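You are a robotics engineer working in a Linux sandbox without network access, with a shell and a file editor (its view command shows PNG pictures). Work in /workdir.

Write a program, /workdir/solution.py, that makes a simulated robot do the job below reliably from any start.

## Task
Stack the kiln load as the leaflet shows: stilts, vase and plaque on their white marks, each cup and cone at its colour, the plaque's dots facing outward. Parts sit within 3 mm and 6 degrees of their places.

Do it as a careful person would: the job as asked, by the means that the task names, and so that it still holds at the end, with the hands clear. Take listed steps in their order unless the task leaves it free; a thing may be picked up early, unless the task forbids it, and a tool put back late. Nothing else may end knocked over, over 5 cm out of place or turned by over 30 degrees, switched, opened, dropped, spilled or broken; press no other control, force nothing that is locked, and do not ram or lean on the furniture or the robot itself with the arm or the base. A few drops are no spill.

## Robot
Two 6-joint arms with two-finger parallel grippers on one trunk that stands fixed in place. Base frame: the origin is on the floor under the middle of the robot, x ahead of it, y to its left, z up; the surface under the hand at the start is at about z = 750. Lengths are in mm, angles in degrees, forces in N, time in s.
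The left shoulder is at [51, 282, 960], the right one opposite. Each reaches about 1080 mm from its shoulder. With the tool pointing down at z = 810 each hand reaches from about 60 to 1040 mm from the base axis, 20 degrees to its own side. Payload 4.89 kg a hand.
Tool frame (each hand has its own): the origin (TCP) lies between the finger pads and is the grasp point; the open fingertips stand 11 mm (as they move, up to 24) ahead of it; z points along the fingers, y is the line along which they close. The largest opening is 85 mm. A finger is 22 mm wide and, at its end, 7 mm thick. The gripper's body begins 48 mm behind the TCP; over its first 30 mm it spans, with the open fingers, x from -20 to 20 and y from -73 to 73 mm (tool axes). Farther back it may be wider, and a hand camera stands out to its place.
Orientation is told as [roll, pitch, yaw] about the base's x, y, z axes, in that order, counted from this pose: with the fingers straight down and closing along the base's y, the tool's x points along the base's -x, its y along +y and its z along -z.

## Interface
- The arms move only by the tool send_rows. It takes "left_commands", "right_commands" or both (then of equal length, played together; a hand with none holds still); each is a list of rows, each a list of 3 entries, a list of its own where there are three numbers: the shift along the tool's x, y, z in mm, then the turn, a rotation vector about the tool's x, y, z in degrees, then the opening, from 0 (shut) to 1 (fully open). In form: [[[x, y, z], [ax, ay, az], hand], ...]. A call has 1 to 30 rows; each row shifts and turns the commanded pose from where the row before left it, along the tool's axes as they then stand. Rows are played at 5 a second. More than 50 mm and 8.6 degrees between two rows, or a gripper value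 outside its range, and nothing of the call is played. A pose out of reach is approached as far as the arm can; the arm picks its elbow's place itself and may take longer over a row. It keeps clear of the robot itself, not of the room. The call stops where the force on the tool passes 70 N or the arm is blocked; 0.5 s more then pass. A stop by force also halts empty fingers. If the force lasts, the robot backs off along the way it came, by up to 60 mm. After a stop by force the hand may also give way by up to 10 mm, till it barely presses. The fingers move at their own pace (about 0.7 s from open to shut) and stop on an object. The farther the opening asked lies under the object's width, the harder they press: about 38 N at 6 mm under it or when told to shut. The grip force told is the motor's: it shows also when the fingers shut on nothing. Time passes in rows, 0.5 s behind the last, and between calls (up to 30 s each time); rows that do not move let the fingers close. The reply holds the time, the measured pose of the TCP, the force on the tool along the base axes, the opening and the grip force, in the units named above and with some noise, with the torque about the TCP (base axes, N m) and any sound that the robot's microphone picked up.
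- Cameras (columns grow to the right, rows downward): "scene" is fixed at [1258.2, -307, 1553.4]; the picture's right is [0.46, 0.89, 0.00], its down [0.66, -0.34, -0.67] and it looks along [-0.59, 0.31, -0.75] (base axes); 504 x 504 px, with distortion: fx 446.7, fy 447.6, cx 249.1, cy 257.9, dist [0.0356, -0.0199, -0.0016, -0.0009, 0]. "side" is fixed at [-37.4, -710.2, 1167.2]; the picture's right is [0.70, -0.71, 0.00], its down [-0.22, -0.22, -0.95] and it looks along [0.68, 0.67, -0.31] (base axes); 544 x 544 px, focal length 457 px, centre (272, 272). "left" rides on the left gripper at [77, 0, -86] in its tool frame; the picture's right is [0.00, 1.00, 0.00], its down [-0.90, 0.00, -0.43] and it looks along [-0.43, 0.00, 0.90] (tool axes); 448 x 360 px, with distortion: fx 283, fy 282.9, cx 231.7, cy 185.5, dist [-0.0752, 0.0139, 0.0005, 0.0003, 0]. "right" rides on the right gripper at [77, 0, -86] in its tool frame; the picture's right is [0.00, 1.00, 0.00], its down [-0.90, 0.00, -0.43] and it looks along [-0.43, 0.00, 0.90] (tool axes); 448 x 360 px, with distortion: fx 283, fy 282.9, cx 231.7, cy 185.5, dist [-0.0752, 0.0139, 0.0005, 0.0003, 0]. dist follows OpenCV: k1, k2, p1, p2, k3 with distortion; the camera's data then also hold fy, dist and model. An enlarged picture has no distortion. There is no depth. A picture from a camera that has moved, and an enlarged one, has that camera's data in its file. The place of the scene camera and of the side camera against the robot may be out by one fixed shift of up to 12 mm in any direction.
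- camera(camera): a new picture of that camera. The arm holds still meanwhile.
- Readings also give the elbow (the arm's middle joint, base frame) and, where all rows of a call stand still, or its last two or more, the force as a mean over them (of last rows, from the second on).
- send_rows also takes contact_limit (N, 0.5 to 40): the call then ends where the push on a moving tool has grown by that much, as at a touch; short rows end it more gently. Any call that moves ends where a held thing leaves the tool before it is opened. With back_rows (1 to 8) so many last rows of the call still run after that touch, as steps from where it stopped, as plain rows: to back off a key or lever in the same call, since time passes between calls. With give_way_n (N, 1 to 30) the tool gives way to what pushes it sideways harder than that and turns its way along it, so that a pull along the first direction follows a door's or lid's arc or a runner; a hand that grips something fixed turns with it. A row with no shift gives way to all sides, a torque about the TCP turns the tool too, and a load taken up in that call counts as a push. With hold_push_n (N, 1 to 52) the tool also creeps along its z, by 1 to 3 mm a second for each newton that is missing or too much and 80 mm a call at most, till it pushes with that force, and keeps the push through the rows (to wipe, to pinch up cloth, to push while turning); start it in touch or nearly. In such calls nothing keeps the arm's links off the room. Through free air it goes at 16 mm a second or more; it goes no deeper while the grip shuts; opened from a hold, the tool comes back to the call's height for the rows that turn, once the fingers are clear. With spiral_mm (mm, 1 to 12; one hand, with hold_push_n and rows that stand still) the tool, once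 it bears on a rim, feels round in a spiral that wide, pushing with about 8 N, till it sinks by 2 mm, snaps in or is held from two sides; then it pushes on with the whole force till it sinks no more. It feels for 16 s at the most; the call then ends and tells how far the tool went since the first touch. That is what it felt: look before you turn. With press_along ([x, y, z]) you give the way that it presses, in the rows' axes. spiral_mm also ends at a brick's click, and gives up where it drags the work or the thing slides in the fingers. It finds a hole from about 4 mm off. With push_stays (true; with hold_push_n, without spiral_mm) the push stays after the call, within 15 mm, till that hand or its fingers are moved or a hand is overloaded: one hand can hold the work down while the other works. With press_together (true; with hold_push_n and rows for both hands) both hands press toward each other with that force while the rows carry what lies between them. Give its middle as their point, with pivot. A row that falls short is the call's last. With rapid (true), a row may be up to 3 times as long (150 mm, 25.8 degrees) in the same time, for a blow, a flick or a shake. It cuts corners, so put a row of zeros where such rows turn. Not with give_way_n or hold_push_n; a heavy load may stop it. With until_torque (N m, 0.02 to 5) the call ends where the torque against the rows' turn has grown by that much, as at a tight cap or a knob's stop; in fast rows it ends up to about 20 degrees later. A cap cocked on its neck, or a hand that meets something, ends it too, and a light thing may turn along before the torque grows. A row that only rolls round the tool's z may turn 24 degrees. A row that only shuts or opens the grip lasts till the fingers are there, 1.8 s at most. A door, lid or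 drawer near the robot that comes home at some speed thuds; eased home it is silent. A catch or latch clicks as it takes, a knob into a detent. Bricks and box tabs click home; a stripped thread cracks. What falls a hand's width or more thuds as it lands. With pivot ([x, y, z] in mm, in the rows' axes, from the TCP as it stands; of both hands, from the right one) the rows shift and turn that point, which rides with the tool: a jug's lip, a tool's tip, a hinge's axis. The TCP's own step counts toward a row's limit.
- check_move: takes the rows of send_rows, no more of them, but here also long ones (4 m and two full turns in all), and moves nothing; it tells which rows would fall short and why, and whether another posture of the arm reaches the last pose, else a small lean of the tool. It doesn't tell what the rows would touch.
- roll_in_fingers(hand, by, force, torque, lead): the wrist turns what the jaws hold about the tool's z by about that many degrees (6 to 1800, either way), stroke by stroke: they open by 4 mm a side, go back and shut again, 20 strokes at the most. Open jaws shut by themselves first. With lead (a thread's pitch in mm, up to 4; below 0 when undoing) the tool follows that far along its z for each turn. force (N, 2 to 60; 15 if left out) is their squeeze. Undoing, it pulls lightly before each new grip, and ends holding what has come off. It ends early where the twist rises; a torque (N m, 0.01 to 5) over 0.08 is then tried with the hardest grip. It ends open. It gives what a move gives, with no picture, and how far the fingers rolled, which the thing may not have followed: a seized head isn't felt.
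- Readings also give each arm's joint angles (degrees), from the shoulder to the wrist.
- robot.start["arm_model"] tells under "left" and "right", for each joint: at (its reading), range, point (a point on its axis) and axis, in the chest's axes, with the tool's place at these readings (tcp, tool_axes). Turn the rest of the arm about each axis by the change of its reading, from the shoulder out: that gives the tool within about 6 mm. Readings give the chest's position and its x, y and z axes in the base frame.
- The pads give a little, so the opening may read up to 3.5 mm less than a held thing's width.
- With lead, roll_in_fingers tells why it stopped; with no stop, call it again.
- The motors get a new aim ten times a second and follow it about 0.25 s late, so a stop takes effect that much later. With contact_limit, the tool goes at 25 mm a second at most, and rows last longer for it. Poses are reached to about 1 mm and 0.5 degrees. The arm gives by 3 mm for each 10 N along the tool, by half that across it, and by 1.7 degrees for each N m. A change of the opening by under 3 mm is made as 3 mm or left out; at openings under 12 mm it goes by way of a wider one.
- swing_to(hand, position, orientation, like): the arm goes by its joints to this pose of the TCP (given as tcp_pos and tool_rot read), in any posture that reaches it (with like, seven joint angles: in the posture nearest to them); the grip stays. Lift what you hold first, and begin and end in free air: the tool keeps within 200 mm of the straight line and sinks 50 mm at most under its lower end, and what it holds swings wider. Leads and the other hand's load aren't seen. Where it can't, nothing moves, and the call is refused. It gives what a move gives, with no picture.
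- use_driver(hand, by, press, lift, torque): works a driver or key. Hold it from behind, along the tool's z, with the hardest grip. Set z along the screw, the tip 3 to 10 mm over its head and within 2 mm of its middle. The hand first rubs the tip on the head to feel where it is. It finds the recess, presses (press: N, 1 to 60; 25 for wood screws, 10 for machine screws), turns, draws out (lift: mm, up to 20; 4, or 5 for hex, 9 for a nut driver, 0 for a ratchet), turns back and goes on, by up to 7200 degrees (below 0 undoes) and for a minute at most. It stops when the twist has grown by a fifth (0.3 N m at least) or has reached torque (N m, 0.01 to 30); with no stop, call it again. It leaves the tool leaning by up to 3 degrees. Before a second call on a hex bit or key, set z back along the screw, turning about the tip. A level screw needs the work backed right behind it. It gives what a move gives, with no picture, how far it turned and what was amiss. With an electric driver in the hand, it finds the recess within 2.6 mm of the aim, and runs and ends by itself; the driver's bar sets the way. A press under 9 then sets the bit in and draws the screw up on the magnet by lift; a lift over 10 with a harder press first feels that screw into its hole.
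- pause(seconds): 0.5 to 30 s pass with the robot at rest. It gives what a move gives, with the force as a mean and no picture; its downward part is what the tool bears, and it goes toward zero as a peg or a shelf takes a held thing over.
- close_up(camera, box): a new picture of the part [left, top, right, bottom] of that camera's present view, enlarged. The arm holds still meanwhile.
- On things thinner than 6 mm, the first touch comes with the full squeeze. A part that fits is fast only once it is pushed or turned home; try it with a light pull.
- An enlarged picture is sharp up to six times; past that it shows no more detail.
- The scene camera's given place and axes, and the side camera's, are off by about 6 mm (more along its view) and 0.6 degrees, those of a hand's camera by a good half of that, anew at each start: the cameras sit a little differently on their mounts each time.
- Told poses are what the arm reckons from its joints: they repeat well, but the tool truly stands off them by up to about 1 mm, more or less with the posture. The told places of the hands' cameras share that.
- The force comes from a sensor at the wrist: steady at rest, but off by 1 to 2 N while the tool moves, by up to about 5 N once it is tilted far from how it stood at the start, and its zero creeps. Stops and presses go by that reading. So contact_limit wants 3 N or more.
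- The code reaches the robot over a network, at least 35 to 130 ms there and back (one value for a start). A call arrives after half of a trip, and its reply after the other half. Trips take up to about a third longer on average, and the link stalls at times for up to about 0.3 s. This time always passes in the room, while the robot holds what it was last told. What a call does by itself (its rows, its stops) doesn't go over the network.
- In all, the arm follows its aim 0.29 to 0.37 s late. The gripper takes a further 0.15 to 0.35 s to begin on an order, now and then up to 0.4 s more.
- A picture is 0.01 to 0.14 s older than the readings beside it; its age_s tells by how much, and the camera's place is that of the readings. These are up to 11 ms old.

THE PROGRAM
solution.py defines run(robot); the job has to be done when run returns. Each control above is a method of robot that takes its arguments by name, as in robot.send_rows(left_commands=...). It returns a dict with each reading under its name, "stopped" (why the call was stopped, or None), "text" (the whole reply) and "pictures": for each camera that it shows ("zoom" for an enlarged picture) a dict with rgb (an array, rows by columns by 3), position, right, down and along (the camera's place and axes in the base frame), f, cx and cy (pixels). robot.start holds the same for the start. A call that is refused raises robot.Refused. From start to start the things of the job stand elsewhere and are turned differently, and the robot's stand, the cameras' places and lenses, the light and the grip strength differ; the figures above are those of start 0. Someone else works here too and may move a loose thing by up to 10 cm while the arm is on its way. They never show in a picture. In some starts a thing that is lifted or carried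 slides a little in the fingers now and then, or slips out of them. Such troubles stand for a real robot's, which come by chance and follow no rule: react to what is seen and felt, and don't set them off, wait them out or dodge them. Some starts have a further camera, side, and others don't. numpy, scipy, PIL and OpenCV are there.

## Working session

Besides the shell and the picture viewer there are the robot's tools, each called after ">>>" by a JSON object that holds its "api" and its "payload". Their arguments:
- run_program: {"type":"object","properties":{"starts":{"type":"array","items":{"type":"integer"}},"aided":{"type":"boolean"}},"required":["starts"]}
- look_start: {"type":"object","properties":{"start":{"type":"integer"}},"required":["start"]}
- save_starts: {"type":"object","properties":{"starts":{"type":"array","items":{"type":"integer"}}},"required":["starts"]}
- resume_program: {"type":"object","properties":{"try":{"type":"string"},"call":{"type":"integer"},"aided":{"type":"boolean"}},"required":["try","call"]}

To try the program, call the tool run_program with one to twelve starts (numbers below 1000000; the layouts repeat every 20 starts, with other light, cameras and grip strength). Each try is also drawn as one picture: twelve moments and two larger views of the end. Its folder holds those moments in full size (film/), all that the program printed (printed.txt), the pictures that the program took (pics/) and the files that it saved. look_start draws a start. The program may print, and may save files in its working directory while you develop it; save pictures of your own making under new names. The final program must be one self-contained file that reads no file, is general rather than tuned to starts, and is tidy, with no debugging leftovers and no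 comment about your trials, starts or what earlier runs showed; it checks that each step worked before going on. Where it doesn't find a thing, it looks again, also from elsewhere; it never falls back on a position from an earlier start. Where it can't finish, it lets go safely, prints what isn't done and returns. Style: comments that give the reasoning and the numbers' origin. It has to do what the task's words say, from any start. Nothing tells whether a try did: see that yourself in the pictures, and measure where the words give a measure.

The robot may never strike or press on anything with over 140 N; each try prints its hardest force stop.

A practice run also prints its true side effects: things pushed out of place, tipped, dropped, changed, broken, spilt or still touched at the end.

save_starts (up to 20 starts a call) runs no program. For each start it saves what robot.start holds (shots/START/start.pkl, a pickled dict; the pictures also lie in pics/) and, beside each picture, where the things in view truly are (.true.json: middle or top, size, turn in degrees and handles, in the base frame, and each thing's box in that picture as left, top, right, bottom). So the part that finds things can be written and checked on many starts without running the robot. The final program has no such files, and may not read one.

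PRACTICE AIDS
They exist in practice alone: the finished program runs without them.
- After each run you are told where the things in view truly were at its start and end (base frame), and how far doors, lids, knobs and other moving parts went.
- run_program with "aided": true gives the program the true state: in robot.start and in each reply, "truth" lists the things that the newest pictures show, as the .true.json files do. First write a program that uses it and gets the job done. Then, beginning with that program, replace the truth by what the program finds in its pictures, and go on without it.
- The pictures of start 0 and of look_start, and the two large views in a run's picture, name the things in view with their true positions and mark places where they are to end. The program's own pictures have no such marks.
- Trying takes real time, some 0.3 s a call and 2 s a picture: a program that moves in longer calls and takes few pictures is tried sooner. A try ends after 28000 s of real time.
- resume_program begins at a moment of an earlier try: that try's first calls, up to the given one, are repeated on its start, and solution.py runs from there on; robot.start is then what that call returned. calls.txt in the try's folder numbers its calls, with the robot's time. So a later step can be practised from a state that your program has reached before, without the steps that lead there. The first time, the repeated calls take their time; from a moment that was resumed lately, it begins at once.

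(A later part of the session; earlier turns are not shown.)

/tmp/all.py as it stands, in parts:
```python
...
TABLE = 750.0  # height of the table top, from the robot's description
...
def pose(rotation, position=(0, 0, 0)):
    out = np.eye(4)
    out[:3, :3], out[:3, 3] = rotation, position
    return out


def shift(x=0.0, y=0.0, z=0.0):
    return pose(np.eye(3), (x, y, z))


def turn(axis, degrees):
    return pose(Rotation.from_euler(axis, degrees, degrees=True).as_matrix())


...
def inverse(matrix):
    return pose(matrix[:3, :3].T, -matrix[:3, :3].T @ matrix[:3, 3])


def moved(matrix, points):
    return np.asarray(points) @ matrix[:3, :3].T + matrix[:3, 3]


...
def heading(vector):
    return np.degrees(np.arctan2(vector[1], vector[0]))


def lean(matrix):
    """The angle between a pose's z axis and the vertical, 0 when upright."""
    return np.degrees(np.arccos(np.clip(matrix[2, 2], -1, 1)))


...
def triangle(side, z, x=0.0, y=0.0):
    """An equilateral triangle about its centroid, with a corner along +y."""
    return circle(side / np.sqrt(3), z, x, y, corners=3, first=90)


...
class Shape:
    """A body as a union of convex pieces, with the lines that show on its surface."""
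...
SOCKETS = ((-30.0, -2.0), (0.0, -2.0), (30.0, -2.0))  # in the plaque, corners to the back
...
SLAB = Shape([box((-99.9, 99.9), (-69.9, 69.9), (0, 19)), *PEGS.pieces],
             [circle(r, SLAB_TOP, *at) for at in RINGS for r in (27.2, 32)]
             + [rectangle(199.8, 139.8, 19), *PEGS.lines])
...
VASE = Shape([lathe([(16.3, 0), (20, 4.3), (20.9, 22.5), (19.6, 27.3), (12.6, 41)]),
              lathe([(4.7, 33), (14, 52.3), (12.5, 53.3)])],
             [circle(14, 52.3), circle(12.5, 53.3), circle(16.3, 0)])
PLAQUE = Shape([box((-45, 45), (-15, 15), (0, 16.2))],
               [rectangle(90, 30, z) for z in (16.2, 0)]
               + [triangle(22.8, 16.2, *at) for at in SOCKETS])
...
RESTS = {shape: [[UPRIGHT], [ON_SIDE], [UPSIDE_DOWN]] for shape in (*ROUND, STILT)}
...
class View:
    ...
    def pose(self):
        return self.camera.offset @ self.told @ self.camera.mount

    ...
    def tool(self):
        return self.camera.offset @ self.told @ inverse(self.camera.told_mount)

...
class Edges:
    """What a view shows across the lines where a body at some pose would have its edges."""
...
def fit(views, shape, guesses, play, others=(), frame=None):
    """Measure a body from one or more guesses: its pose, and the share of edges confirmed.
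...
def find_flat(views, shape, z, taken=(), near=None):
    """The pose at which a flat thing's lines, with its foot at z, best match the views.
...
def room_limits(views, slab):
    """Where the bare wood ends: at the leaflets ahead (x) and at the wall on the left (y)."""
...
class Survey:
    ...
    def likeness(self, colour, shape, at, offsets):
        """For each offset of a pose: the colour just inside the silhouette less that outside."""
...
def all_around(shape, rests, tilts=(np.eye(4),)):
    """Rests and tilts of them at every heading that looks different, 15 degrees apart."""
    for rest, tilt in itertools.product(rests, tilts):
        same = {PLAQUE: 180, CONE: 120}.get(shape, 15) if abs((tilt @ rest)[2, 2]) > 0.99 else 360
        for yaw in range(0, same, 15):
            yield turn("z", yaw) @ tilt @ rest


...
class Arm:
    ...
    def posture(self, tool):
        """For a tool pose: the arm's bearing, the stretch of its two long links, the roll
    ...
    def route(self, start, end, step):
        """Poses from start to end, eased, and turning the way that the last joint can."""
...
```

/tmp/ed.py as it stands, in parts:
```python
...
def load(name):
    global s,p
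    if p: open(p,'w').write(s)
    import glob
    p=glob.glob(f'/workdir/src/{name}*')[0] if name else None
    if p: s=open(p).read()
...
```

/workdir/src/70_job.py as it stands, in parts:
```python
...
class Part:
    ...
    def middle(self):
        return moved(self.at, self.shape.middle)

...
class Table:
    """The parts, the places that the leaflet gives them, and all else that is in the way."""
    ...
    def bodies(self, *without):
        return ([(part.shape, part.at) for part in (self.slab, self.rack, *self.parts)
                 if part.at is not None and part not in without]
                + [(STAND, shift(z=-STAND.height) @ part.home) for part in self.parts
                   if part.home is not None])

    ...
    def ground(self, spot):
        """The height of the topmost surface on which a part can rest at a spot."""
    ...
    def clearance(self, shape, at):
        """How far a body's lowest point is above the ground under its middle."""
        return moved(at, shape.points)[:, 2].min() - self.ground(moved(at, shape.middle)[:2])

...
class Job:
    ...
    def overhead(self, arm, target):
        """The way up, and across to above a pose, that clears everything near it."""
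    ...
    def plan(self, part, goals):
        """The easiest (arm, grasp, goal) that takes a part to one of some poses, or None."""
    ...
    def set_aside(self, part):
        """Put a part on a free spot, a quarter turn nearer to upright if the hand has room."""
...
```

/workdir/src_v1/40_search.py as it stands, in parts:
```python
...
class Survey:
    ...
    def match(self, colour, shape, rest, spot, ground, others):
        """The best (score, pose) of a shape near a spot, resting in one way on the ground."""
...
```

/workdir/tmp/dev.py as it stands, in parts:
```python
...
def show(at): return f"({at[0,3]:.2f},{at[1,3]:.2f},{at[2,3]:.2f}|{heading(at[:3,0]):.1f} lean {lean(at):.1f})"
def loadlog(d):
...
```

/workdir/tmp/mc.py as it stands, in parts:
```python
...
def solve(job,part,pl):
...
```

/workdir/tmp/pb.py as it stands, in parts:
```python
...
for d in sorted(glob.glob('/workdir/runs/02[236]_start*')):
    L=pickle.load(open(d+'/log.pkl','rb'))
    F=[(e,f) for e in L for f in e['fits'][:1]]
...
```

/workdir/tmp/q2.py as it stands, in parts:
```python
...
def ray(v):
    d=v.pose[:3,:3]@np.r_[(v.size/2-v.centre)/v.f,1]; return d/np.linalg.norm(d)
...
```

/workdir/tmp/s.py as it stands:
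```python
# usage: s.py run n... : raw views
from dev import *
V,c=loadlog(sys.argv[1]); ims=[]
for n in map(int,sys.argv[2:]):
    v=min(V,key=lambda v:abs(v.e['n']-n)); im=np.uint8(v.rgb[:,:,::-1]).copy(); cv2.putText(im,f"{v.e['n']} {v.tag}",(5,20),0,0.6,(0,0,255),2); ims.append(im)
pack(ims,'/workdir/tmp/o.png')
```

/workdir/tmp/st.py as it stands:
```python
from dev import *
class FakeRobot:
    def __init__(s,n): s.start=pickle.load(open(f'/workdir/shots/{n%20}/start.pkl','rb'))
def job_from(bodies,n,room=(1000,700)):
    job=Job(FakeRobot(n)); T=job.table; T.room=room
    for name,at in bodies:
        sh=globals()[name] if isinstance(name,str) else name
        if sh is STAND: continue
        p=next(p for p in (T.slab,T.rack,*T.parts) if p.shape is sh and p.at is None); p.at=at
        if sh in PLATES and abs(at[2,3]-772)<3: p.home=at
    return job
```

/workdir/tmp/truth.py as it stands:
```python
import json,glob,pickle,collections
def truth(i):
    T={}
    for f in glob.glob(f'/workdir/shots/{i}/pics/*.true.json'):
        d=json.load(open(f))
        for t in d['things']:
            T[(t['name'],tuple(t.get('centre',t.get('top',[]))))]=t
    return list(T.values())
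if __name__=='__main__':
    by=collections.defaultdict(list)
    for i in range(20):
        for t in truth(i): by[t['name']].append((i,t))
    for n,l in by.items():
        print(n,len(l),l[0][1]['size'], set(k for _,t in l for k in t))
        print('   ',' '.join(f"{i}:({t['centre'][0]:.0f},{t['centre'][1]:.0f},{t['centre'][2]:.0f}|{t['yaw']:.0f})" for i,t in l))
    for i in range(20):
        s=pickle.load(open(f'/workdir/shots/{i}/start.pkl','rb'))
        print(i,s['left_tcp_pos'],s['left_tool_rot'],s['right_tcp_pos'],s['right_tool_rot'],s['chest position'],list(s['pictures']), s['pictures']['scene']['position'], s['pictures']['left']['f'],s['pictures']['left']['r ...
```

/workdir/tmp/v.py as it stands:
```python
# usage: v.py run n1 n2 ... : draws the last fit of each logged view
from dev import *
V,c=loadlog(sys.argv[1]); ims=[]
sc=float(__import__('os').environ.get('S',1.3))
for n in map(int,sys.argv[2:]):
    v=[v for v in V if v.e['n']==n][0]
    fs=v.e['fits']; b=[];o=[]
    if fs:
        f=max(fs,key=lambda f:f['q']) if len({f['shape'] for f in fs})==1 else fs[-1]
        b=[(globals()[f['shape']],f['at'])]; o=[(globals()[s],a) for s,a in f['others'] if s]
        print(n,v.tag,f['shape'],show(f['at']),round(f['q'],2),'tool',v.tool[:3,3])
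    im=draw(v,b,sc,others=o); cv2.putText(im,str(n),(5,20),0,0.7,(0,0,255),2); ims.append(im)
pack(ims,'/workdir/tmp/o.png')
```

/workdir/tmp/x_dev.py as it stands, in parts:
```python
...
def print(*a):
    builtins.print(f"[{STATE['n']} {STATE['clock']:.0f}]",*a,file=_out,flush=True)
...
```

```bash
cd /workdir && awk -F'[][ ]' '($2>=139 && $2<=146) || ($2>=400 && $2<=412) || ($2>=440 && $2<=482)|| ($2>=515 && $2<=570)' runs/028_start116/log.txt | grep -v "confirm \|^\[[0-9 ]*\] *$" | cut -c1-330
```

```text
[141 259]    mouth 0.64
[141 259]    mouth -0.64
[141 259]    mouth -0.64
[141 259]    mouth 0.64
[141 259] NOTE studied pink cup q=0.93 like 0.90 middle [538.2 460.  775.1] lean 91
[141 259] pink cup
[141 259] None
[141 259]    plan left cost 11.5 lean 39 to 40 open 66
[142 269]       REPLY send_rows stopped in row 7 (left hand): the arm was blocked (forearm on something outside); the commanded pose is now the measured one {"left joints allow a turn about the tool's z of": [190.0, -150.0], 'the left forearm leant on something, up to 23 N': '', 'stops so far': 1} clock: 268.8 | left_tcp_pos: [5
[142 269] TROUBLE Looking again, because the left arm was stopped: stopped in row 7 (left hand): the arm was blocked (forearm on something outside); the commanded pose is now the measured one.
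[143 271]       REPLY send_rows stopped in row 7 (left hand): the arm was blocked; the commanded pose is now the measured one {"left joints allow a turn about the tool's z of": [190.0, -150.0], 'the left forearm leant on something, up to 24 N': '', 'stops so far': 2} clock: 270.9 | left_tcp_pos: [537.9, 432.1, 1074.4] | left_too
[143 271] TROUBLE Looking again, because the left arm was stopped: stopped in row 7 (left hand): the arm was blocked; the commanded pose is now the measured one.
[403 762]    measured vase q=0.80 moved [-1.5  0.2  0.   0.   0.   0. ]
[403 762]    rests off 1.1 spin 0.0 [-1.  -0.5]
[403 762] plaque
[403 762]    plan right cost 2.2 lean 0 to 0 open 44
[405 767]    measured plaque q=0.91 moved [ -0.2  -1.    0.    0.    0.  180. ]
[405 767]    plan right cost 2.0 lean 0 to 0 open 44
[407 769]    measured plaque q=0.91 moved [ 0.   0.2  0.   0.   0.  -0. ]
[408 770]       TRUE cone plaque [670.0, -230.0, 758.0] yaw -55.0 tilt 0
[409 772] TROUBLE Looking again, because the fingers met something on the way down to the plaque.
[441 822]    inspected shelf q=0.88 moved [-0.2  0.1]
[441 822]    inspected vase q=0.80 off 1.1 spin 0.0 [-0.7 -0.8]
[441 822]    leads [(0.71, array([ 668., -230.,  758.])), (0.71, array([ 668., -230.,  758.])), (0.69, array([ 668., -232.,  758.])), (0.69, array([ 668., -232.,  758.]))]
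[447 841] NOTE studied plaque q=0.87 like 0.89 middle [ 669.2 -231.5  758.3] lean 180
[447 841] plaque
[447 841]    plan right cost 12.1 lean 40 to 50 open 44
[449 856]    measured plaque q=0.97 moved [ 0.4 -0.3  0.   0.  -0.  -0. ]
[453 861]    gripped q=0.95 opening 30.0 force [2.2 2.1 1.2] moved [ 0.5 -0.1  0.  -0.   0.   0.1]
[453 861] NOTE sets aside plaque to [533.   35.9 795. ] lean 90
[454 867]       TRUE cone plaque [539.0, 40.0, 923.0] yaw 119.0 tilt 90
[455 867]    in hand q=0.99 rival 0.99 open 30.0 change [ 0.   0.  -0.   0.1  0.3 -0.1]
[456 873]       TRUE cone plaque [539.0, 40.0, 813.0] yaw -166.0 tilt 90
[457 873]    in hand q=0.99 rival 0.99 open 30.0 change [ 0.6  0.1  0.8  0.2 -2.4  0.1]
[458 875]       TRUE cone plaque [540.0, 40.0, 800.0] yaw 14.0 tilt 88
[459 877]       TRUE cone plaque [540.0, 40.0, 795.0] yaw 15.0 tilt 88
[459 877]    down touched True off [-0.4  0.5 -0.2 -0.3  0.1  0.4] force [ 2.7 -0.3  2.1]
[460 878]       TRUE cone plaque [538.0, 40.0, 795.0] yaw 32.0 tilt 90
[469 900] NOTE studied plaque q=0.88 like 0.95 middle [538.4  39.9 795.1] lean 90
[469 900]    plan left cost 12.2 lean 50 to 40 open 44
[471 913]    measured plaque q=0.66 moved [-0.   0.1  1.3 -0.3 -0.  -0. ]
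[475 918]    gripped q=0.49 opening 30.0 force [ 0.3 -1.  -1. ] moved [ 0.  -0.3 -0.2 -0.2 -0.  -0. ]
[475 918] NOTE sets aside plaque to [540.  40. 750.] lean 0
[476 922]       TRUE cone plaque [539.0, 41.0, 796.0] yaw 157.0 tilt 95
[477 922]    in hand q=0.30 rival 0.29 open 30.0 change [ 0.4 -0.3  9.9 -0.1 19.4  1.7]
[477 922] TROUBLE Looking again, because the plaque lies askew in the fingers.
[478 926]       TRUE cone plaque [539.0, 40.0, 808.0] yaw 157.0 tilt 95
[480 929]       TRUE cone plaque [543.0, 38.0, 795.0] yaw -29.0 tilt 90
[518 1000] NOTE studied plaque q=0.91 like 0.93 middle [543.3  37.6 795.2] lean 90
[518 1000] plaque
[518 1000]    plan right cost 14.3 lean 30 to 60 open 44
[522 1023]    measured plaque q=0.71 moved [ 0.  -0.3 -0.3 -0.5 -0.  -0. ]
[526 1029]    gripped q=0.37 opening 30.0 force [0.3 2.4 2. ] moved [-0.   0.3 -0.3  0.2  0.   0. ]
[526 1029] NOTE sets aside plaque to [440. -20. 750.] lean 0
[527 1035]       TRUE cone plaque [440.0, -20.0, 816.0] yaw 30.0 tilt 180
[528 1035]    in hand q=0.49 rival 0.54 open 30.0 change [-0.   0.  -1.8 -0.1 -2.1  0. ]
[529 1038]       TRUE cone plaque [439.0, -20.0, 774.0] yaw 30.0 tilt 178
[530 1038]    in hand q=0.50 rival 0.53 open 30.0 change [-0.6 -0.1  1.2 -0.3  2.3  0.1]
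[531 1040]       TRUE cone plaque [440.0, -21.0, 762.0] yaw 30.0 tilt 180
[532 1042]       TRUE cone plaque [440.0, -21.0, 758.0] yaw 30.0 tilt 180
[532 1042]    down touched True off [ 0.4 -0.4  0.5  0.3  0.4  0.3] force [-0.5  3.5  2.5]
[536 1047]    measured plaque q=0.70 moved [  -0.1   -0.7    0.    -0.    -0.  -179.7]
[536 1047]    plan right cost 1.3 lean 0 to 0 open 44
[538 1050]    measured plaque q=0.73 moved [ 0.2 -0.   0.   0.   0.   0. ]
[542 1055]    gripped q=0.60 opening 30.0 force [-0.8  1.1  1.7] moved [-0.4 -0.2  0.   0.   0.  -0.1]
[543 1059]       TRUE cone plaque [753.0, 1.0, 907.0] yaw 90.0 tilt 180
[544 1059]    in hand q=0.64 rival 0.64 open 30.0 change [ 0.   0.  -0.5 -0.   0.4 -0. ]
[545 1061]       TRUE cone plaque [754.0, -1.0, 890.0] yaw 90.0 tilt 180
[546 1061]    in hand q=0.64 rival 0.64 open 30.0 change [ 0. -0.  0.  0. -0. -0.]
[547 1061]    base q=0.88 moved [-0.1  0.2  0.   0.   0.   0. ]
[548 1064]       TRUE cone plaque [754.0, 0.0, 877.0] yaw 90.0 tilt 180
[549 1066]       TRUE cone plaque [754.0, 0.0, 872.0] yaw 90.0 tilt 180
[549 1066]    down touched True off [-0.3 -0.   0.3 -0.1 -0.2  0.1] force [-0.1  0.4  2.1]
[553 1071]    measured plaque q=0.66 moved [ 0.  -0.4  0.   0.   0.   0.1]
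[553 1071]    rests off 0.2 spin 0.2 [-0.2  0.1]
[559 1083]    inspected shelf q=0.82 moved [-0.1  0.1]
[559 1083]    inspected vase q=0.81 off 1.1 spin 0.0 [-0.7 -0.8]
[559 1083]    inspected plaque q=0.66 off 0.3 spin 0.2 [-0.1 -0.3]
[561 1087] dots ['green', 'pink', 'yellow']
[561 1087] green cone
[561 1087]    plan right cost 0.9 lean 0 to 0 open 30
[563 1091]    measured green cone q=0.89 moved [ 0.6 -1.8  0.   0.   0.   5.3]
[563 1091]    plan right cost 0.5 lean 0 to 0 open 30
[565 1094]    measured green cone q=0.89 moved [-0.   0.1  0.   0.   0.  -0.1]
[569 1100]    gripped q=0.82 opening 14.4 force [-0.5  1.   1.9] moved [ 0.7  0.5  0.  -0.   0.  -0.3]
```

```bash
cd /workdir/tmp && python3 v.py 028_start116 407 449 477 522 528 534 538 540 546 552 557 562 && python3 -c "
from PIL import Image; print(Image.open('/workdir/tmp/o.png').size)"
```

```text
407 measure PLAQUE (683.19,-172.69,750.00|-56.4 lean 0.0) 0.91 tool [ 683.52 -172.88  821.76]
449 measure PLAQUE (669.70,-231.63,766.24|-55.2 lean 179.9) 0.97 tool [ 682.07 -249.76  818.14]
477 look_in_hand PLAQUE (533.95,44.11,773.05|-31.1 lean 19.0) 0.3 tool [532.79  44.73 810.66]
522 measure PLAQUE (536.05,41.99,795.01|76.5 lean 90.0) 0.71 tool [567.24  23.79 848.3 ]
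528 look_in_hand PLAQUE (440.75,-19.85,807.95|29.9 lean 2.1) 0.54 tool [450.26 -14.54 832.88]Traceback (most recent call last):
  File "/workdir/tmp/v.py", line 6, in <module>
    v=[v for v in V if v.e['n']==n][0]
      ~~~~~~~~~~~~~~~~~~~~~~~~~~~~~^^^
IndexError: list index out of range
```

```bash
cd /workdir/tmp && python3 s.py 028_start116 407 443 445 449 465 467 469 471 514 522 536 561
```

```text
(no output)
```

View /workdir/tmp/o.png

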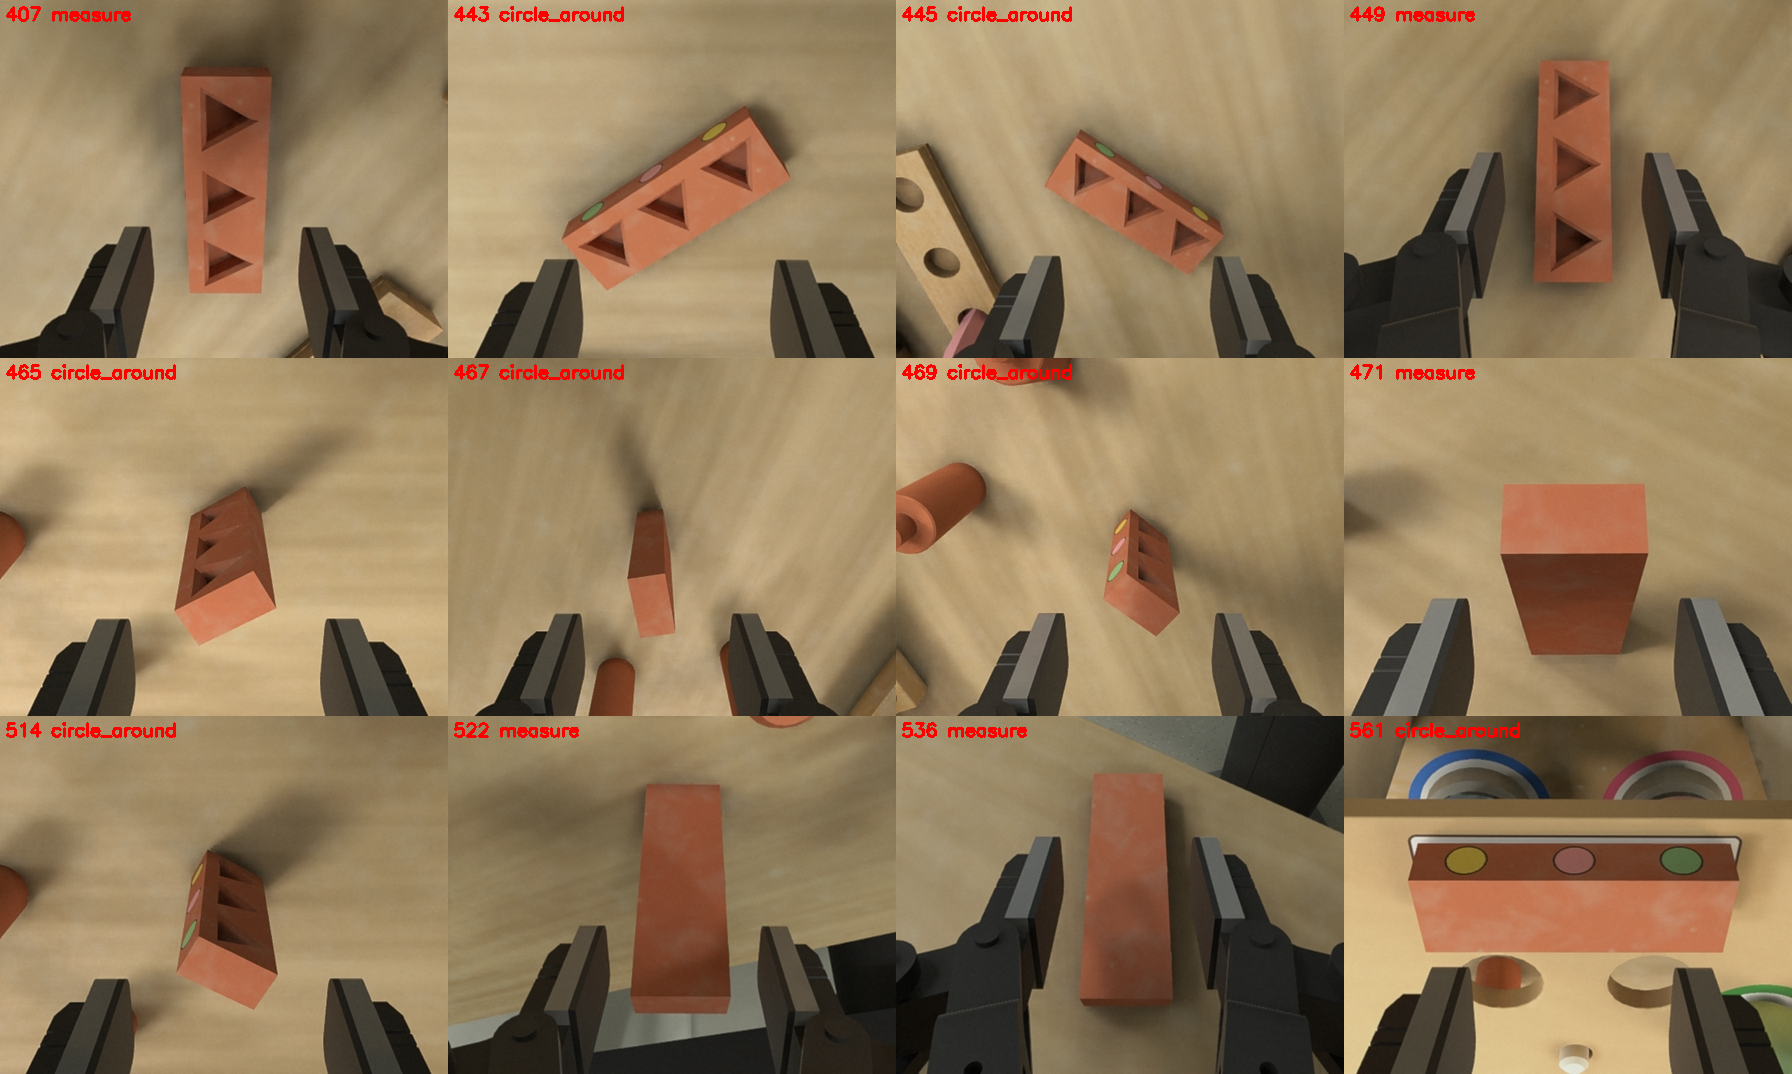

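```bash
cd /workdir/tmp && cat > fa.py <<'EOF'
from st import *
V,c=loadlog('028_start116')
wide=V[:12]; slab,_=find_flat(wide,SLAB,TABLE); room=room_limits(wide,slab); print('room',room)
v=[v for v in V if v.e['n']==141][0]; print(show(v.e['tool']))
w=[v for v in V if v.e['n']>141 and v.e['fits'] and v.tag=='measure'][0]; f=w.e['fits'][0]
job=job_from(f['others']+[('CUP',f['guess'])],16,room); arm=job.arms[0]; arm.aim=v.e['tool']; part=[p for p in job.table.parts if p.at is f['guess']][0]
for y in (0,):
    obstacles=job.table.obstacles(part)
    pick=job.pick; got=[]
    job.pick=lambda p,g:(got.append(job.plan(p,g)),None)[1]
    job.set_aside(part)
    a,g,goal=[x for x in got if x][0]; tool=part.at@g.tool; lift=58
    ab=shift(z=lift/2)@tool@shift(z=-lift/2); arm.grip=g.opening
    P=[arm.aim]
    for t in (*job.overhead(arm,ab),ab): P+=arm.route(P[-1],t,48)
    for i,t in enumerate(P):
        b,s,r,j=arm.posture(t)
        if i%3==0 or i>len(P)-6: print(i,t[:3,3].round(),t[:3,2].round(2),'bear',round(b),'roll',round(r),j.round().tolist())
m=job.arms[0].robot.start['arm_model']['left']; print({k:np.round(v,1).tolist() if not isinstance(v,str) else v for k,v in m.items()})
EOF
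python3 fa.py; for r in 028_start111 028_start121 028_start113 028_start114; do python3 - <<EOF
from dev import *
V,c=loadlog('$r'); slab,_=find_flat(V[:12],SLAB,TABLE); print(slab[:2,3],room_limits(V[:12],slab))
EOF
done; ls ../runs/028_start116/film
```

```text
room (np.float64(1032.0), np.float64(598.0))
(526.37,426.44,896.23|-110.1 lean 175.2)
None
   plan left cost 11.3 lean 39 to 40 open 66
0 [526. 426. 896.] [ 0.03  0.08 -1.  ] bear 15 roll 55 [[520.0, 407.0, 1137.0], [424.0, 381.0, 1133.0], [388.0, 510.0, 1133.0]]
3 [529. 428. 896.] [ 0.01  0.02 -1.  ] bear 17 roll 46 [[527.0, 422.0, 1138.0], [432.0, 393.0, 1137.0], [393.0, 521.0, 1137.0]]
6 [539. 433. 896.] [-0.12 -0.1  -0.99] bear 19 roll 21 [[567.0, 457.0, 1135.0], [474.0, 424.0, 1150.0], [429.0, 550.0, 1150.0]]
9 [548. 438. 896.] [-0.31 -0.11 -0.95] bear 18 roll 1 [[622.0, 464.0, 1125.0], [532.0, 434.0, 1158.0], [491.0, 562.0, 1158.0]]
12 [557. 443. 896.] [-0.49  0.02 -0.87] bear 14 roll -14 [[675.0, 438.0, 1107.0], [590.0, 417.0, 1155.0], [557.0, 546.0, 1155.0]]
15 [565. 447. 896.] [-0.58  0.23 -0.78] bear 9 roll -25 [[705.0, 392.0, 1086.0], [624.0, 378.0, 1142.0], [602.0, 511.0, 1142.0]]
16 [566. 448. 896.] [-0.58  0.26 -0.77] bear 9 roll -26 [[707.0, 386.0, 1083.0], [626.0, 373.0, 1140.0], [605.0, 506.0, 1140.0]]
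17 [566. 448. 887.] [-0.58  0.26 -0.77] bear 9 roll -26 [[707.0, 386.0, 1074.0], [626.0, 373.0, 1131.0], [605.0, 506.0, 1131.0]]
18 [566. 448. 866.] [-0.58  0.26 -0.77] bear 9 roll -26 [[707.0, 386.0, 1053.0], [626.0, 373.0, 1110.0], [605.0, 506.0, 1110.0]]
19 [566. 448. 845.] [-0.58  0.26 -0.77] bear 9 roll -26 [[707.0, 386.0, 1032.0], [626.0, 373.0, 1089.0], [605.0, 506.0, 1089.0]]
20 [566. 448. 836.] [-0.58  0.26 -0.77] bear 9 roll -26 [[707.0, 386.0, 1023.0], [626.0, 373.0, 1080.0], [605.0, 506.0, 1080.0]]
[748.   0.] (np.float64(978.0), np.float64(600.0))
[648.  98.] (np.float64(876.0), np.float64(696.0))
[648.   0.] (np.float64(876.0), np.float64(598.0))
[798.   0.] (np.float64(1026.0), np.float64(598.0))
00_0s.png
01_58s.png
02_130s.png
03_213s.png
04_335s.png
05_524s.png
06_724s.png
07_961s.png
08_1185s.png
09_1458s.png
10_1795s.png
11_2161s.pngTraceback (most recent call last):
  File "/workdir/tmp/fa.py", line 19, in <module>
    m=job.arms[0].robot.start['arm_model']['left']; print({k:np.round(v,1).tolist() if not isinstance(v,str) else v for k,v in m.items()})
                                                             ~~~~~~~~^^^^^
    return _wrapfunc(a, 'round', decimals=decimals, out=out)
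    return _wrapit(obj, method, *args, **kwds)
    result = getattr(arr, method)(*args, **kwds)
numpy._core._exceptions._UFuncOutputCastingError: Cannot cast ufunc 'multiply' output from dtype('float64') to dtype('bool') with casting rule 'same_kind'
```

```bash
cd /workdir/tmp && cat q2.py; ls ../runs | cut -d_ -f1 | sort | uniq -c | tr '\n' ' '; grep -h "NOTE studied" ../runs/0{18,19,2[0-8]}*/log.txt | awk '{print $5,$6}' | sed 's/ q=.*//' | sort | uniq -c
```

```text
# usage: q2.py run partname n_last : redo a study
from st import *
def redo(run,items):
    V,c=loadlog(run)
    for name,n in items:
        vs=[v for v in V if v.tag=='circle_around' and n-5<=v.e['n']<=n][-3:]
        prev=[v for v in V if v.e['fits'] and v.e['n']<n]
        nxt=[v for v in V if v.e['fits'] and v.e['n']>n]
        f=(prev[-1] if prev else nxt[0]).e['fits'][-1]
        A=sum(np.eye(3)-np.outer(d,d) for d in [ray(v) for v in vs]); b=sum((np.eye(3)-np.outer(ray(v),ray(v)))@v.pose[:3,3] for v in vs); pt=np.linalg.solve(A,b)
        f=nxt[0].e['fits'][-1] if nxt else f
        sh=[p for p in Table().parts if p.name==name][0].shape
        O=f['others']+[(f['shape'],f['at'])]
        job=job_from([o for o in O if o[0] and not(globals()[o[0]] is sh and (sh is not STILT or 1))],int(run.split('start')[1])); T=job.table
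        for pl,col in zip(T.cups,('pink','blue')): pl.colour=col
        part=[p for p in T.parts if p.name==name][0]
        # the point that the views face
        A=sum(np.eye(3)-np.outer(d,d) for d in [ray(v) for v in vs]); b=sum((np.eye(3)-np.outer(ray(v),ray(v)))@v.pose[:3,3] for v in vs)
        pt=np.linalg.solve(A,b); t0=time.time()
        key={'tall prop':'tall','short prop':'short'}.get(name,name.split()[0])
        tr=min((t for t in vs[0].e['truth'] if key in t['name']),key=lambda t:np.linalg.norm(t['centre']-pt))
        print(run,n,'point',pt.round(),'true',tr['centre'],tr['yaw'],tr['tilt'])
        for at in T.sightings(part,pt,vs): print('   ->',moved(at,part.shape.middle),'axis',heading(at[:2,2]).round(),lean(at).round(),round(time.time()-t0,1))
def ray(v):
    d=v.pose[:3,:3]@np.r_[(v.size/2-v.centre)/v.f,1]; return d/np.linalg.norm(d)
if __name__=='__main__':
    redo('024_start19',[('tall prop',n) for n in (71,223,367,374,380,670,773,859,1083,761,1030)])
    redo('024_start16',[('stilt',n) for n in (136,188,246,304,480,123,239,409)])
    redo('024_start15',[('vase',n) for n in (347,369,443,464)]+[('yellow cone',571)])
      1 002       1 003       1 004       1 005      12 006       1 007       1 008      12 009       1 010       4 011       8 012       1 013       2 014       2 015       1 016       6 017       1 018       2 019       2 020       1 021       8 022       9 023       7 024       8 025       6 026      12 027      12 028       3 blue cup
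     19 green cone
     28 pink cone
      9 pink cup
     10 plaque
     11 short prop
     48 stilt
     82 tall prop
     12 vase
     17 yellow conegrep: ../runs/018*/log.txt: No such file or directory
```

```bash
cd /workdir/tmp && cat > reg.py <<'EOF'
from q2 import *
cv2.setNumThreads(1)
part_no=int(sys.argv[1]); out=[]
runs=[d for d in sorted(glob.glob('/workdir/runs/02[0-8]_start*')) if glob.glob(d+'/log.pkl')][part_no::2]
for d in runs:
    items=[(m[2],int(m[1])) for l in open(d+'/log.txt') if (m:=re.match(r'\[(\d+) \d+\] NOTE studied (.*) q=([\d\.]+)',l)) and float(m[3])>0.5 and 'cone' not in m[2]]
    if not items: continue
    run=d.split('/')[-1]; V,c=loadlog(run)
    for name,n in items:
      try:
        vs=[v for v in V if v.tag=='circle_around' and n-5<=v.e['n']<=n][-3:]
        nxt=[v for v in V if v.e['fits'] and v.e['n']>n]; prev=[v for v in V if v.e['fits'] and v.e['n']<n]
        f=(nxt[0] if nxt else prev[-1]).e['fits'][-1]
        shape=[p for p in Table().parts if p.name==name][0].shape
        A=sum(np.eye(3)-np.outer(d_,d_) for d_ in [ray(v) for v in vs]); b=sum((np.eye(3)-np.outer(ray(v),ray(v)))@v.pose[:3,3] for v in vs); point=np.linalg.solve(A,b)
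        key={'tall prop':'tall','short prop':'short'}.get(name,name)
        tr=min((t for t in vs[0].e['truth'] if key in t['name']),key=lambda t:np.linalg.norm(t['centre']-point))
        if np.linalg.norm((tr['centre']-point)[:2])>45: continue
        O=[o for o in f['others']+[(f['shape'],f['at'])] if o[0] and not(globals()[o[0]] is shape and (np.linalg.norm(o[1][:2,3]-point[:2])<70 or shape in(VASE,PLAQUE)))]
        job=job_from(O,int(run.split('start')[1])); T=job.table
        for pl,col in zip(T.cups,('pink','blue')): pl.colour=col
        part=[p for p in T.parts if p.name==name][0]; views=vs
        survey,others=T.survey(views),T.bodies()
        tilts=[np.eye(4)]+[turn(axis,angle) for axis in "xy" for angle in(-18,18)]
        foot=*point[:2],max(T.ground(point[:2])-32,TABLE)
        found=survey.guesses(part.colour,shape,all_around(shape,sum(RESTS[shape],[]),tilts),foot,18,range(0,37,6))
        guesses=[at for rank,(_,at) in enumerate(found) if rank<30 or lean(at)<1]
        at,_=fit(views,shape,guesses,(3,3,4,9,9,9),others)
        ends=[at]+[at@shift(z=z)@turn(axis,180)@shift(z=-z) for axis in "xyz" for z in {shape.middle[2],shape.pieces[0][:,2].max()/2}]
        C=[]
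        for end in ends:
            at,q=fit(views,shape,end,(2,2,2,3,3,3),others)
            C.append(dict(at=at,q=q,like=survey.likeness(part.colour,shape,at,np.zeros((1,3)))[0],clear=T.clearance(shape,at),n=sum(len(Edges(v,shape,at,others,1).points) for v in views),lean=lean(at),mid=moved(at,shape.middle)))
        out.append(dict(run=run,n=n,name=name,tr=tr,C=C))
      except Exception as e: print(run,n,name,repr(e))
    pickle.dump(out,open(f'reg{part_no}.pkl','wb'))
EOF
(OMP_NUM_THREADS=1 python3 reg.py 0 >r0.txt 2>&1 & OMP_NUM_THREADS=1 python3 reg.py 1 >r1.txt 2>&1; wait); grep -v mouth r0.txt r1.txt | head
cat > reg2.py <<'EOF'
import pickle,numpy as np
D=pickle.load(open('reg0.pkl','rb'))+pickle.load(open('reg1.pkl','rb'))
print(len(D))
for d in D:
    C=d['C']; nm=max(c['n'] for c in C)
    if 'cup' in d['name'] or ('tall' in d['name'] and d['tr']['tilt']<1 and d['n']<300): continue
    s=[]
    for rule in (lambda c:c['q'],lambda c:(c['q']-0.45)*c['n']/nm):
        sc=lambda c:rule(c)+c['like']/2-abs(c['clear'])/200
        b=max(C,key=sc); o=[c for c in C if c['at'][:3,2]@b['at'][:3,2]<0]; r=max(o,key=sc) if o else b
        s.append(f"{b['lean']:4.0f} ax{np.degrees(np.arctan2(b['at'][1,2],b['at'][0,2])):5.0f} m{sc(b)-sc(r):.2f} q{b['q']:.2f}/{r['q']:.2f} n{b['n']}/{r['n']}")
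    print(d['run'],d['n'],d['name'],'true',d['tr']['tilt'],'|',' | '.join(s))
EOF
python3 reg2.py
```

```text
55
023_start18 114 stilt true 0 |    0 ax  178 m0.20 q0.88/0.71 n835/596 |    0 ax  178 m0.28 q0.88/0.71 n835/596
023_start4 114 stilt true 0 |    0 ax  144 m0.14 q0.75/0.65 n796/575 |    0 ax  144 m0.19 q0.75/0.65 n796/575
024_start0 471 short prop true 90 |   90 ax  -75 m0.21 q0.85/0.74 n439/442 |   90 ax  -75 m0.21 q0.85/0.74 n439/443
024_start0 494 short prop true 90 |   90 ax  -90 m0.19 q0.82/0.71 n445/448 |   90 ax  -90 m0.19 q0.82/0.71 n445/448
024_start15 347 vase true 180 |  180 ax  165 m0.49 q0.68/0.26 n459/557 |  180 ax  164 m0.45 q0.68/0.26 n460/557
024_start15 369 vase true 180 |  180 ax -128 m0.51 q0.61/0.18 n462/551 |  180 ax -128 m0.47 q0.61/0.18 n462/551
024_start15 443 vase true 103 |  103 ax  152 m0.69 q0.80/0.30 n563/573 |  103 ax  152 m0.68 q0.80/0.30 n563/573
024_start15 464 vase true 89 |   89 ax -150 m0.63 q0.81/0.33 n552/568 |   89 ax -150 m0.62 q0.81/0.33 n552/568
024_start19 367 tall prop true 90 |   90 ax -125 m0.14 q0.83/0.73 n421/410 |   90 ax -125 m0.14 q0.83/0.73 n421/410
024_start19 374 tall prop true 90 |   90 ax -123 m0.13 q0.80/0.71 n376/370 |   90 ax -123 m0.14 q0.80/0.71 n376/370
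024_start19 380 tall prop true 90 |   90 ax  -99 m0.16 q0.81/0.71 n393/396 |   90 ax  -99 m0.16 q0.81/0.71 n393/396
024_start19 488 stilt true 0 |    0 ax  -41 m0.16 q0.77/0.65 n794/575 |    0 ax  -41 m0.21 q0.77/0.65 n794/575
024_start19 670 tall prop true 90 |   90 ax -122 m0.07 q0.85/0.80 n386/356 |   90 ax -122 m0.10 q0.85/0.80 n386/356
024_start19 773 tall prop true 180 |  180 ax -161 m0.20 q0.90/0.78 n427/478 |  180 ax -161 m0.15 q0.90/0.78 n427/478
024_start19 859 tall prop true 180 |  180 ax -156 m0.20 q0.90/0.78 n432/477 |  180 ax -156 m0.16 q0.90/0.78 n432/477
024_start19 951 tall prop true 180 |  180 ax -167 m0.19 q0.88/0.78 n427/477 |  180 ax -167 m0.15 q0.88/0.78 n427/477
024_start19 1037 tall prop true 180 |  180 ax -167 m0.20 q0.89/0.77 n430/475 |  180 ax -176 m0.16 q0.89/0.77 n431/475
024_start19 1083 tall prop true 90 |   91 ax   70 m0.16 q0.85/0.77 n418/404 |   91 ax   70 m0.17 q0.85/0.77 n418/406
024_start7 477 short prop true 90 |   90 ax  118 m0.21 q0.81/0.67 n461/452 |   90 ax  118 m0.22 q0.81/0.67 n461/452
025_start13 119 stilt true 0 |    0 ax  -62 m0.12 q0.72/0.63 n785/572 |    0 ax  -62 m0.17 q0.72/0.63 n785/572
025_start16 277 tall prop true 90 |   91 ax -179 m0.08 q0.81/0.77 n425/406 |   91 ax -179 m0.09 q0.81/0.77 n427/406
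025_start16 300 tall prop true 90 |   91 ax -150 m0.14 q0.77/0.67 n412/404 |   91 ax -150 m0.14 q0.77/0.67 n415/404
025_start16 431 plaque true 90 |   89 ax   -1 m0.20 q0.94/0.74 n690/913 |   89 ax   -1 m0.08 q0.94/0.74 n690/913
025_start16 453 plaque true 90 |   90 ax  122 m0.01 q0.81/0.80 n809/727 |   90 ax  122 m0.04 q0.81/0.80 n809/727
025_start16 502 plaque true 90 |   90 ax  -31 m0.03 q0.85/0.82 n724/808 |   90 ax  149 m0.01 q0.82/0.85 n808/724
025_start16 553 plaque true 0 |  180 ax  -96 m0.08 q0.88/0.80 n653/867 |    0 ax  -29 m0.02 q0.80/0.88 n867/653
025_start16 575 plaque true 90 |   90 ax   29 m0.13 q0.92/0.78 n724/806 |   90 ax   29 m0.09 q0.92/0.78 n724/806
025_start3 271 vase true 0 |    0 ax  -90 m0.72 q0.83/0.24 n528/361 |    0 ax  -90 m0.65 q0.83/0.24 n528/361
025_start3 367 short prop true 0 |    0 ax   25 m0.27 q0.91/0.76 n509/500 |    0 ax   25 m0.27 q0.91/0.76 n509/500
025_start5 94 stilt true 0 |    0 ax   96 m0.19 q0.79/0.64 n793/575 |    0 ax   96 m0.24 q0.79/0.64 n793/575
025_start5 328 vase true 0 |    0 ax    4 m0.74 q0.83/0.23 n527/457 |    0 ax    4 m0.71 q0.83/0.23 n527/457
025_start5 375 vase true 88 |   88 ax  -51 m0.61 q0.71/0.26 n580/570 |   88 ax  -51 m0.61 q0.71/0.26 n580/570
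025_start5 603 vase true 0 |    0 ax -108 m0.71 q0.86/0.27 n540/361 |    0 ax -108 m0.65 q0.86/0.27 n540/361
025_start5 615 short prop true 90 |   90 ax  -58 m0.16 q0.83/0.74 n451/442 |   90 ax  -58 m0.16 q0.83/0.74 n451/442
025_start5 622 short prop true 90 |   90 ax  119 m0.18 q0.83/0.72 n452/436 |   90 ax  119 m0.19 q0.83/0.72 n452/436
025_start5 629 short prop true 90 |   90 ax -139 m0.17 q0.82/0.69 n472/493 |   90 ax -139 m0.15 q0.82/0.69 n472/493
028_start116 334 tall prop true 0 |    0 ax  137 m0.15 q0.81/0.75 n444/398 |    0 ax  137 m0.18 q0.81/0.75 n444/398
028_start116 447 plaque true 0 |  180 ax   23 m0.04 q0.87/0.83 n638/839 |    0 ax   29 m0.06 q0.83/0.87 n839/638
028_start116 469 plaque true 90 |   90 ax   29 m0.02 q0.88/0.86 n717/800 |   90 ax -151 m0.02 q0.86/0.88 n800/717
028_start116 518 plaque true 90 |   90 ax  -29 m0.05 q0.91/0.87 n720/800 |   90 ax  -29 m0.00 q0.91/0.87 n720/800
028_start118 389 short prop true 90 |   90 ax   72 m0.24 q0.89/0.74 n446/455 |   90 ax   72 m0.23 q0.89/0.74 n450/455
```

```bash
cd /workdir/tmp && cat > rm.py <<'EOF'
from q2 import *
RIMS=Shape([np.vstack([triangle(22.8,z,*at) for z in (16.1,16.2)]) for at in SOCKETS])
def scores(views,at,others):
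    middle=shift(*PLAQUE.middle)
    ends=[at]+[at@middle@turn(axis,180)@inverse(middle) for axis in "xyz"]
    return ' '.join(f"[{lean(e):3.0f} ax{heading(e[:2,2]):4.0f} {fit(views,RIMS,e,(1,1,0,0,0,0),[*others,(PLAQUE,e)])[1]:.2f} n{sum(len(Edges(v,RIMS,e,[*others,(PLAQUE,e)],1).points) for v in views):3}]" for e in ends)
D=pickle.load(open('reg0.pkl','rb'))+pickle.load(open('reg1.pkl','rb'))
for d in D:
    if d['name']!='plaque': continue
    V,c=loadlog(d['run']); n=d['n']; vs=[v for v in V if v.tag=='circle_around' and n-5<=v.e['n']<=n][-3:]
    print(d['run'],n,d['tr']['tilt'],scores(vs,max(d['C'],key=lambda c:c['q'])['at'],[]))
for run in ('028_start116','028_start108','028_start113','028_start120','025_start16','026_start16','028_start118'):
    V,c=loadlog(run)
    for v in V:
        for f in v.e['fits'][:1]:
            if f['shape']=='PLAQUE' and v.tag=='measure':
                tr=[t for t in v.e['truth'] if 'plaque' in t['name']]
                print(run,v.e['n'],tr and tr[0]['tilt'],scores([v],f['at'],[(globals()[n],a) for n,a in f['others']]))
EOF
python3 rm.py
```

```text
bash:  8735 Killed                     python3 rm.py
```

```bash
cd /workdir && ls && wc -l src/* && cat build.sh final.sh && cat /tmp/ed.py
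```

```text
build.sh
final.sh
pics
runs
shots
solution.py
src
src_v1
src_v2
src_v3
src_v4
start0
tmp
   147 src/10_geometry.py
   109 src/20_parts.py
   238 src/30_views.py
   241 src/40_search.py
   186 src/50_arm.py
   148 src/60_plan.py
   887 src/70_job.py
  1956 total
#!/bin/bash
# usage: build.sh [extra files...]  -> solution.py
cd /workdir; cat src/[0-9]*.py "$@" > solution.py; python3 -m py_compile solution.py && wc -l solution.py; rm -rf __pycache__
#!/bin/bash
# builds the final solution.py: src without the debug statements
cd /workdir; cat src/[0-9]*.py > /tmp/all.py
python3 - <<'PY'
import ast
src=open('/tmp/all.py').read(); lines=src.split('\n'); drop=set()
for n in ast.walk(ast.parse(src)):
    if isinstance(n,ast.Expr) and isinstance(n.value,ast.Call) and getattr(n.value.func,'id','')=='debug':
        drop|=set(range(n.lineno-1,n.end_lineno))
out='\n'.join(l for i,l in enumerate(lines) if i not in drop).replace('TROUBLE ','')
ast.parse(out); open('solution.py','w').write(out)
print(len(out.split('\n')),'lines; long:',[i+1 for i,l in enumerate(out.split('\n')) if len(l)>100])
# unused names
t=ast.parse(out)
for f in ast.walk(t):
    if isinstance(f,ast.FunctionDef):
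        st={n.id for n in ast.walk(f) if isinstance(n,ast.Name) and isinstance(n.ctx,ast.Store)}|{a.arg for a in f.args.args}
        ld={n.id for n in ast.walk(f) if isinstance(n,ast.Name) and isinstance(n.ctx,ast.Load)}
        if st-ld-{'_','self'}: print('unused in',f.name,st-ld-{'_','self'})
used={n.id for n in ast.walk(t) if isinstance(n,ast.Name) and isinstance(n.ctx,ast.Load)}|{n.attr for n in ast.walk(t) if isinstance(n,ast.Attribute) and isinstance(n.ctx,ast.Load)}
defs={f.name for f in ast.walk(t) if isinstance(f,(ast.FunctionDef,ast.ClassDef))}|{n.attr for n in ast.walk(t) if isinstance(n,ast.Attribute) and isinstance(n.ctx,ast.Store)}|{n.id for s in t.body if isinstance(s,ast.Assign) for n in ast.walk(s) if isinstance(n,ast.Name) and isinstance(n.ctx,ast.Store)}
print('never used:',defs-used-{'__init__'})
PY
s=None;p=None
def load(name):
    global s,p
    if p: open(p,'w').write(s)
    import glob
    p=glob.glob(f'/workdir/src/{name}*')[0] if name else None
    if p: s=open(p).read()
def between(a,b,new):
    global s
    i=s.index(a); j=s.index(b,i) if b else len(s); s=s[:i]+new+s[j:]
def rep(a,b):
    global s
    assert s.count(a)==1,(s.count(a),a)
    s=s.replace(a,b)
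```

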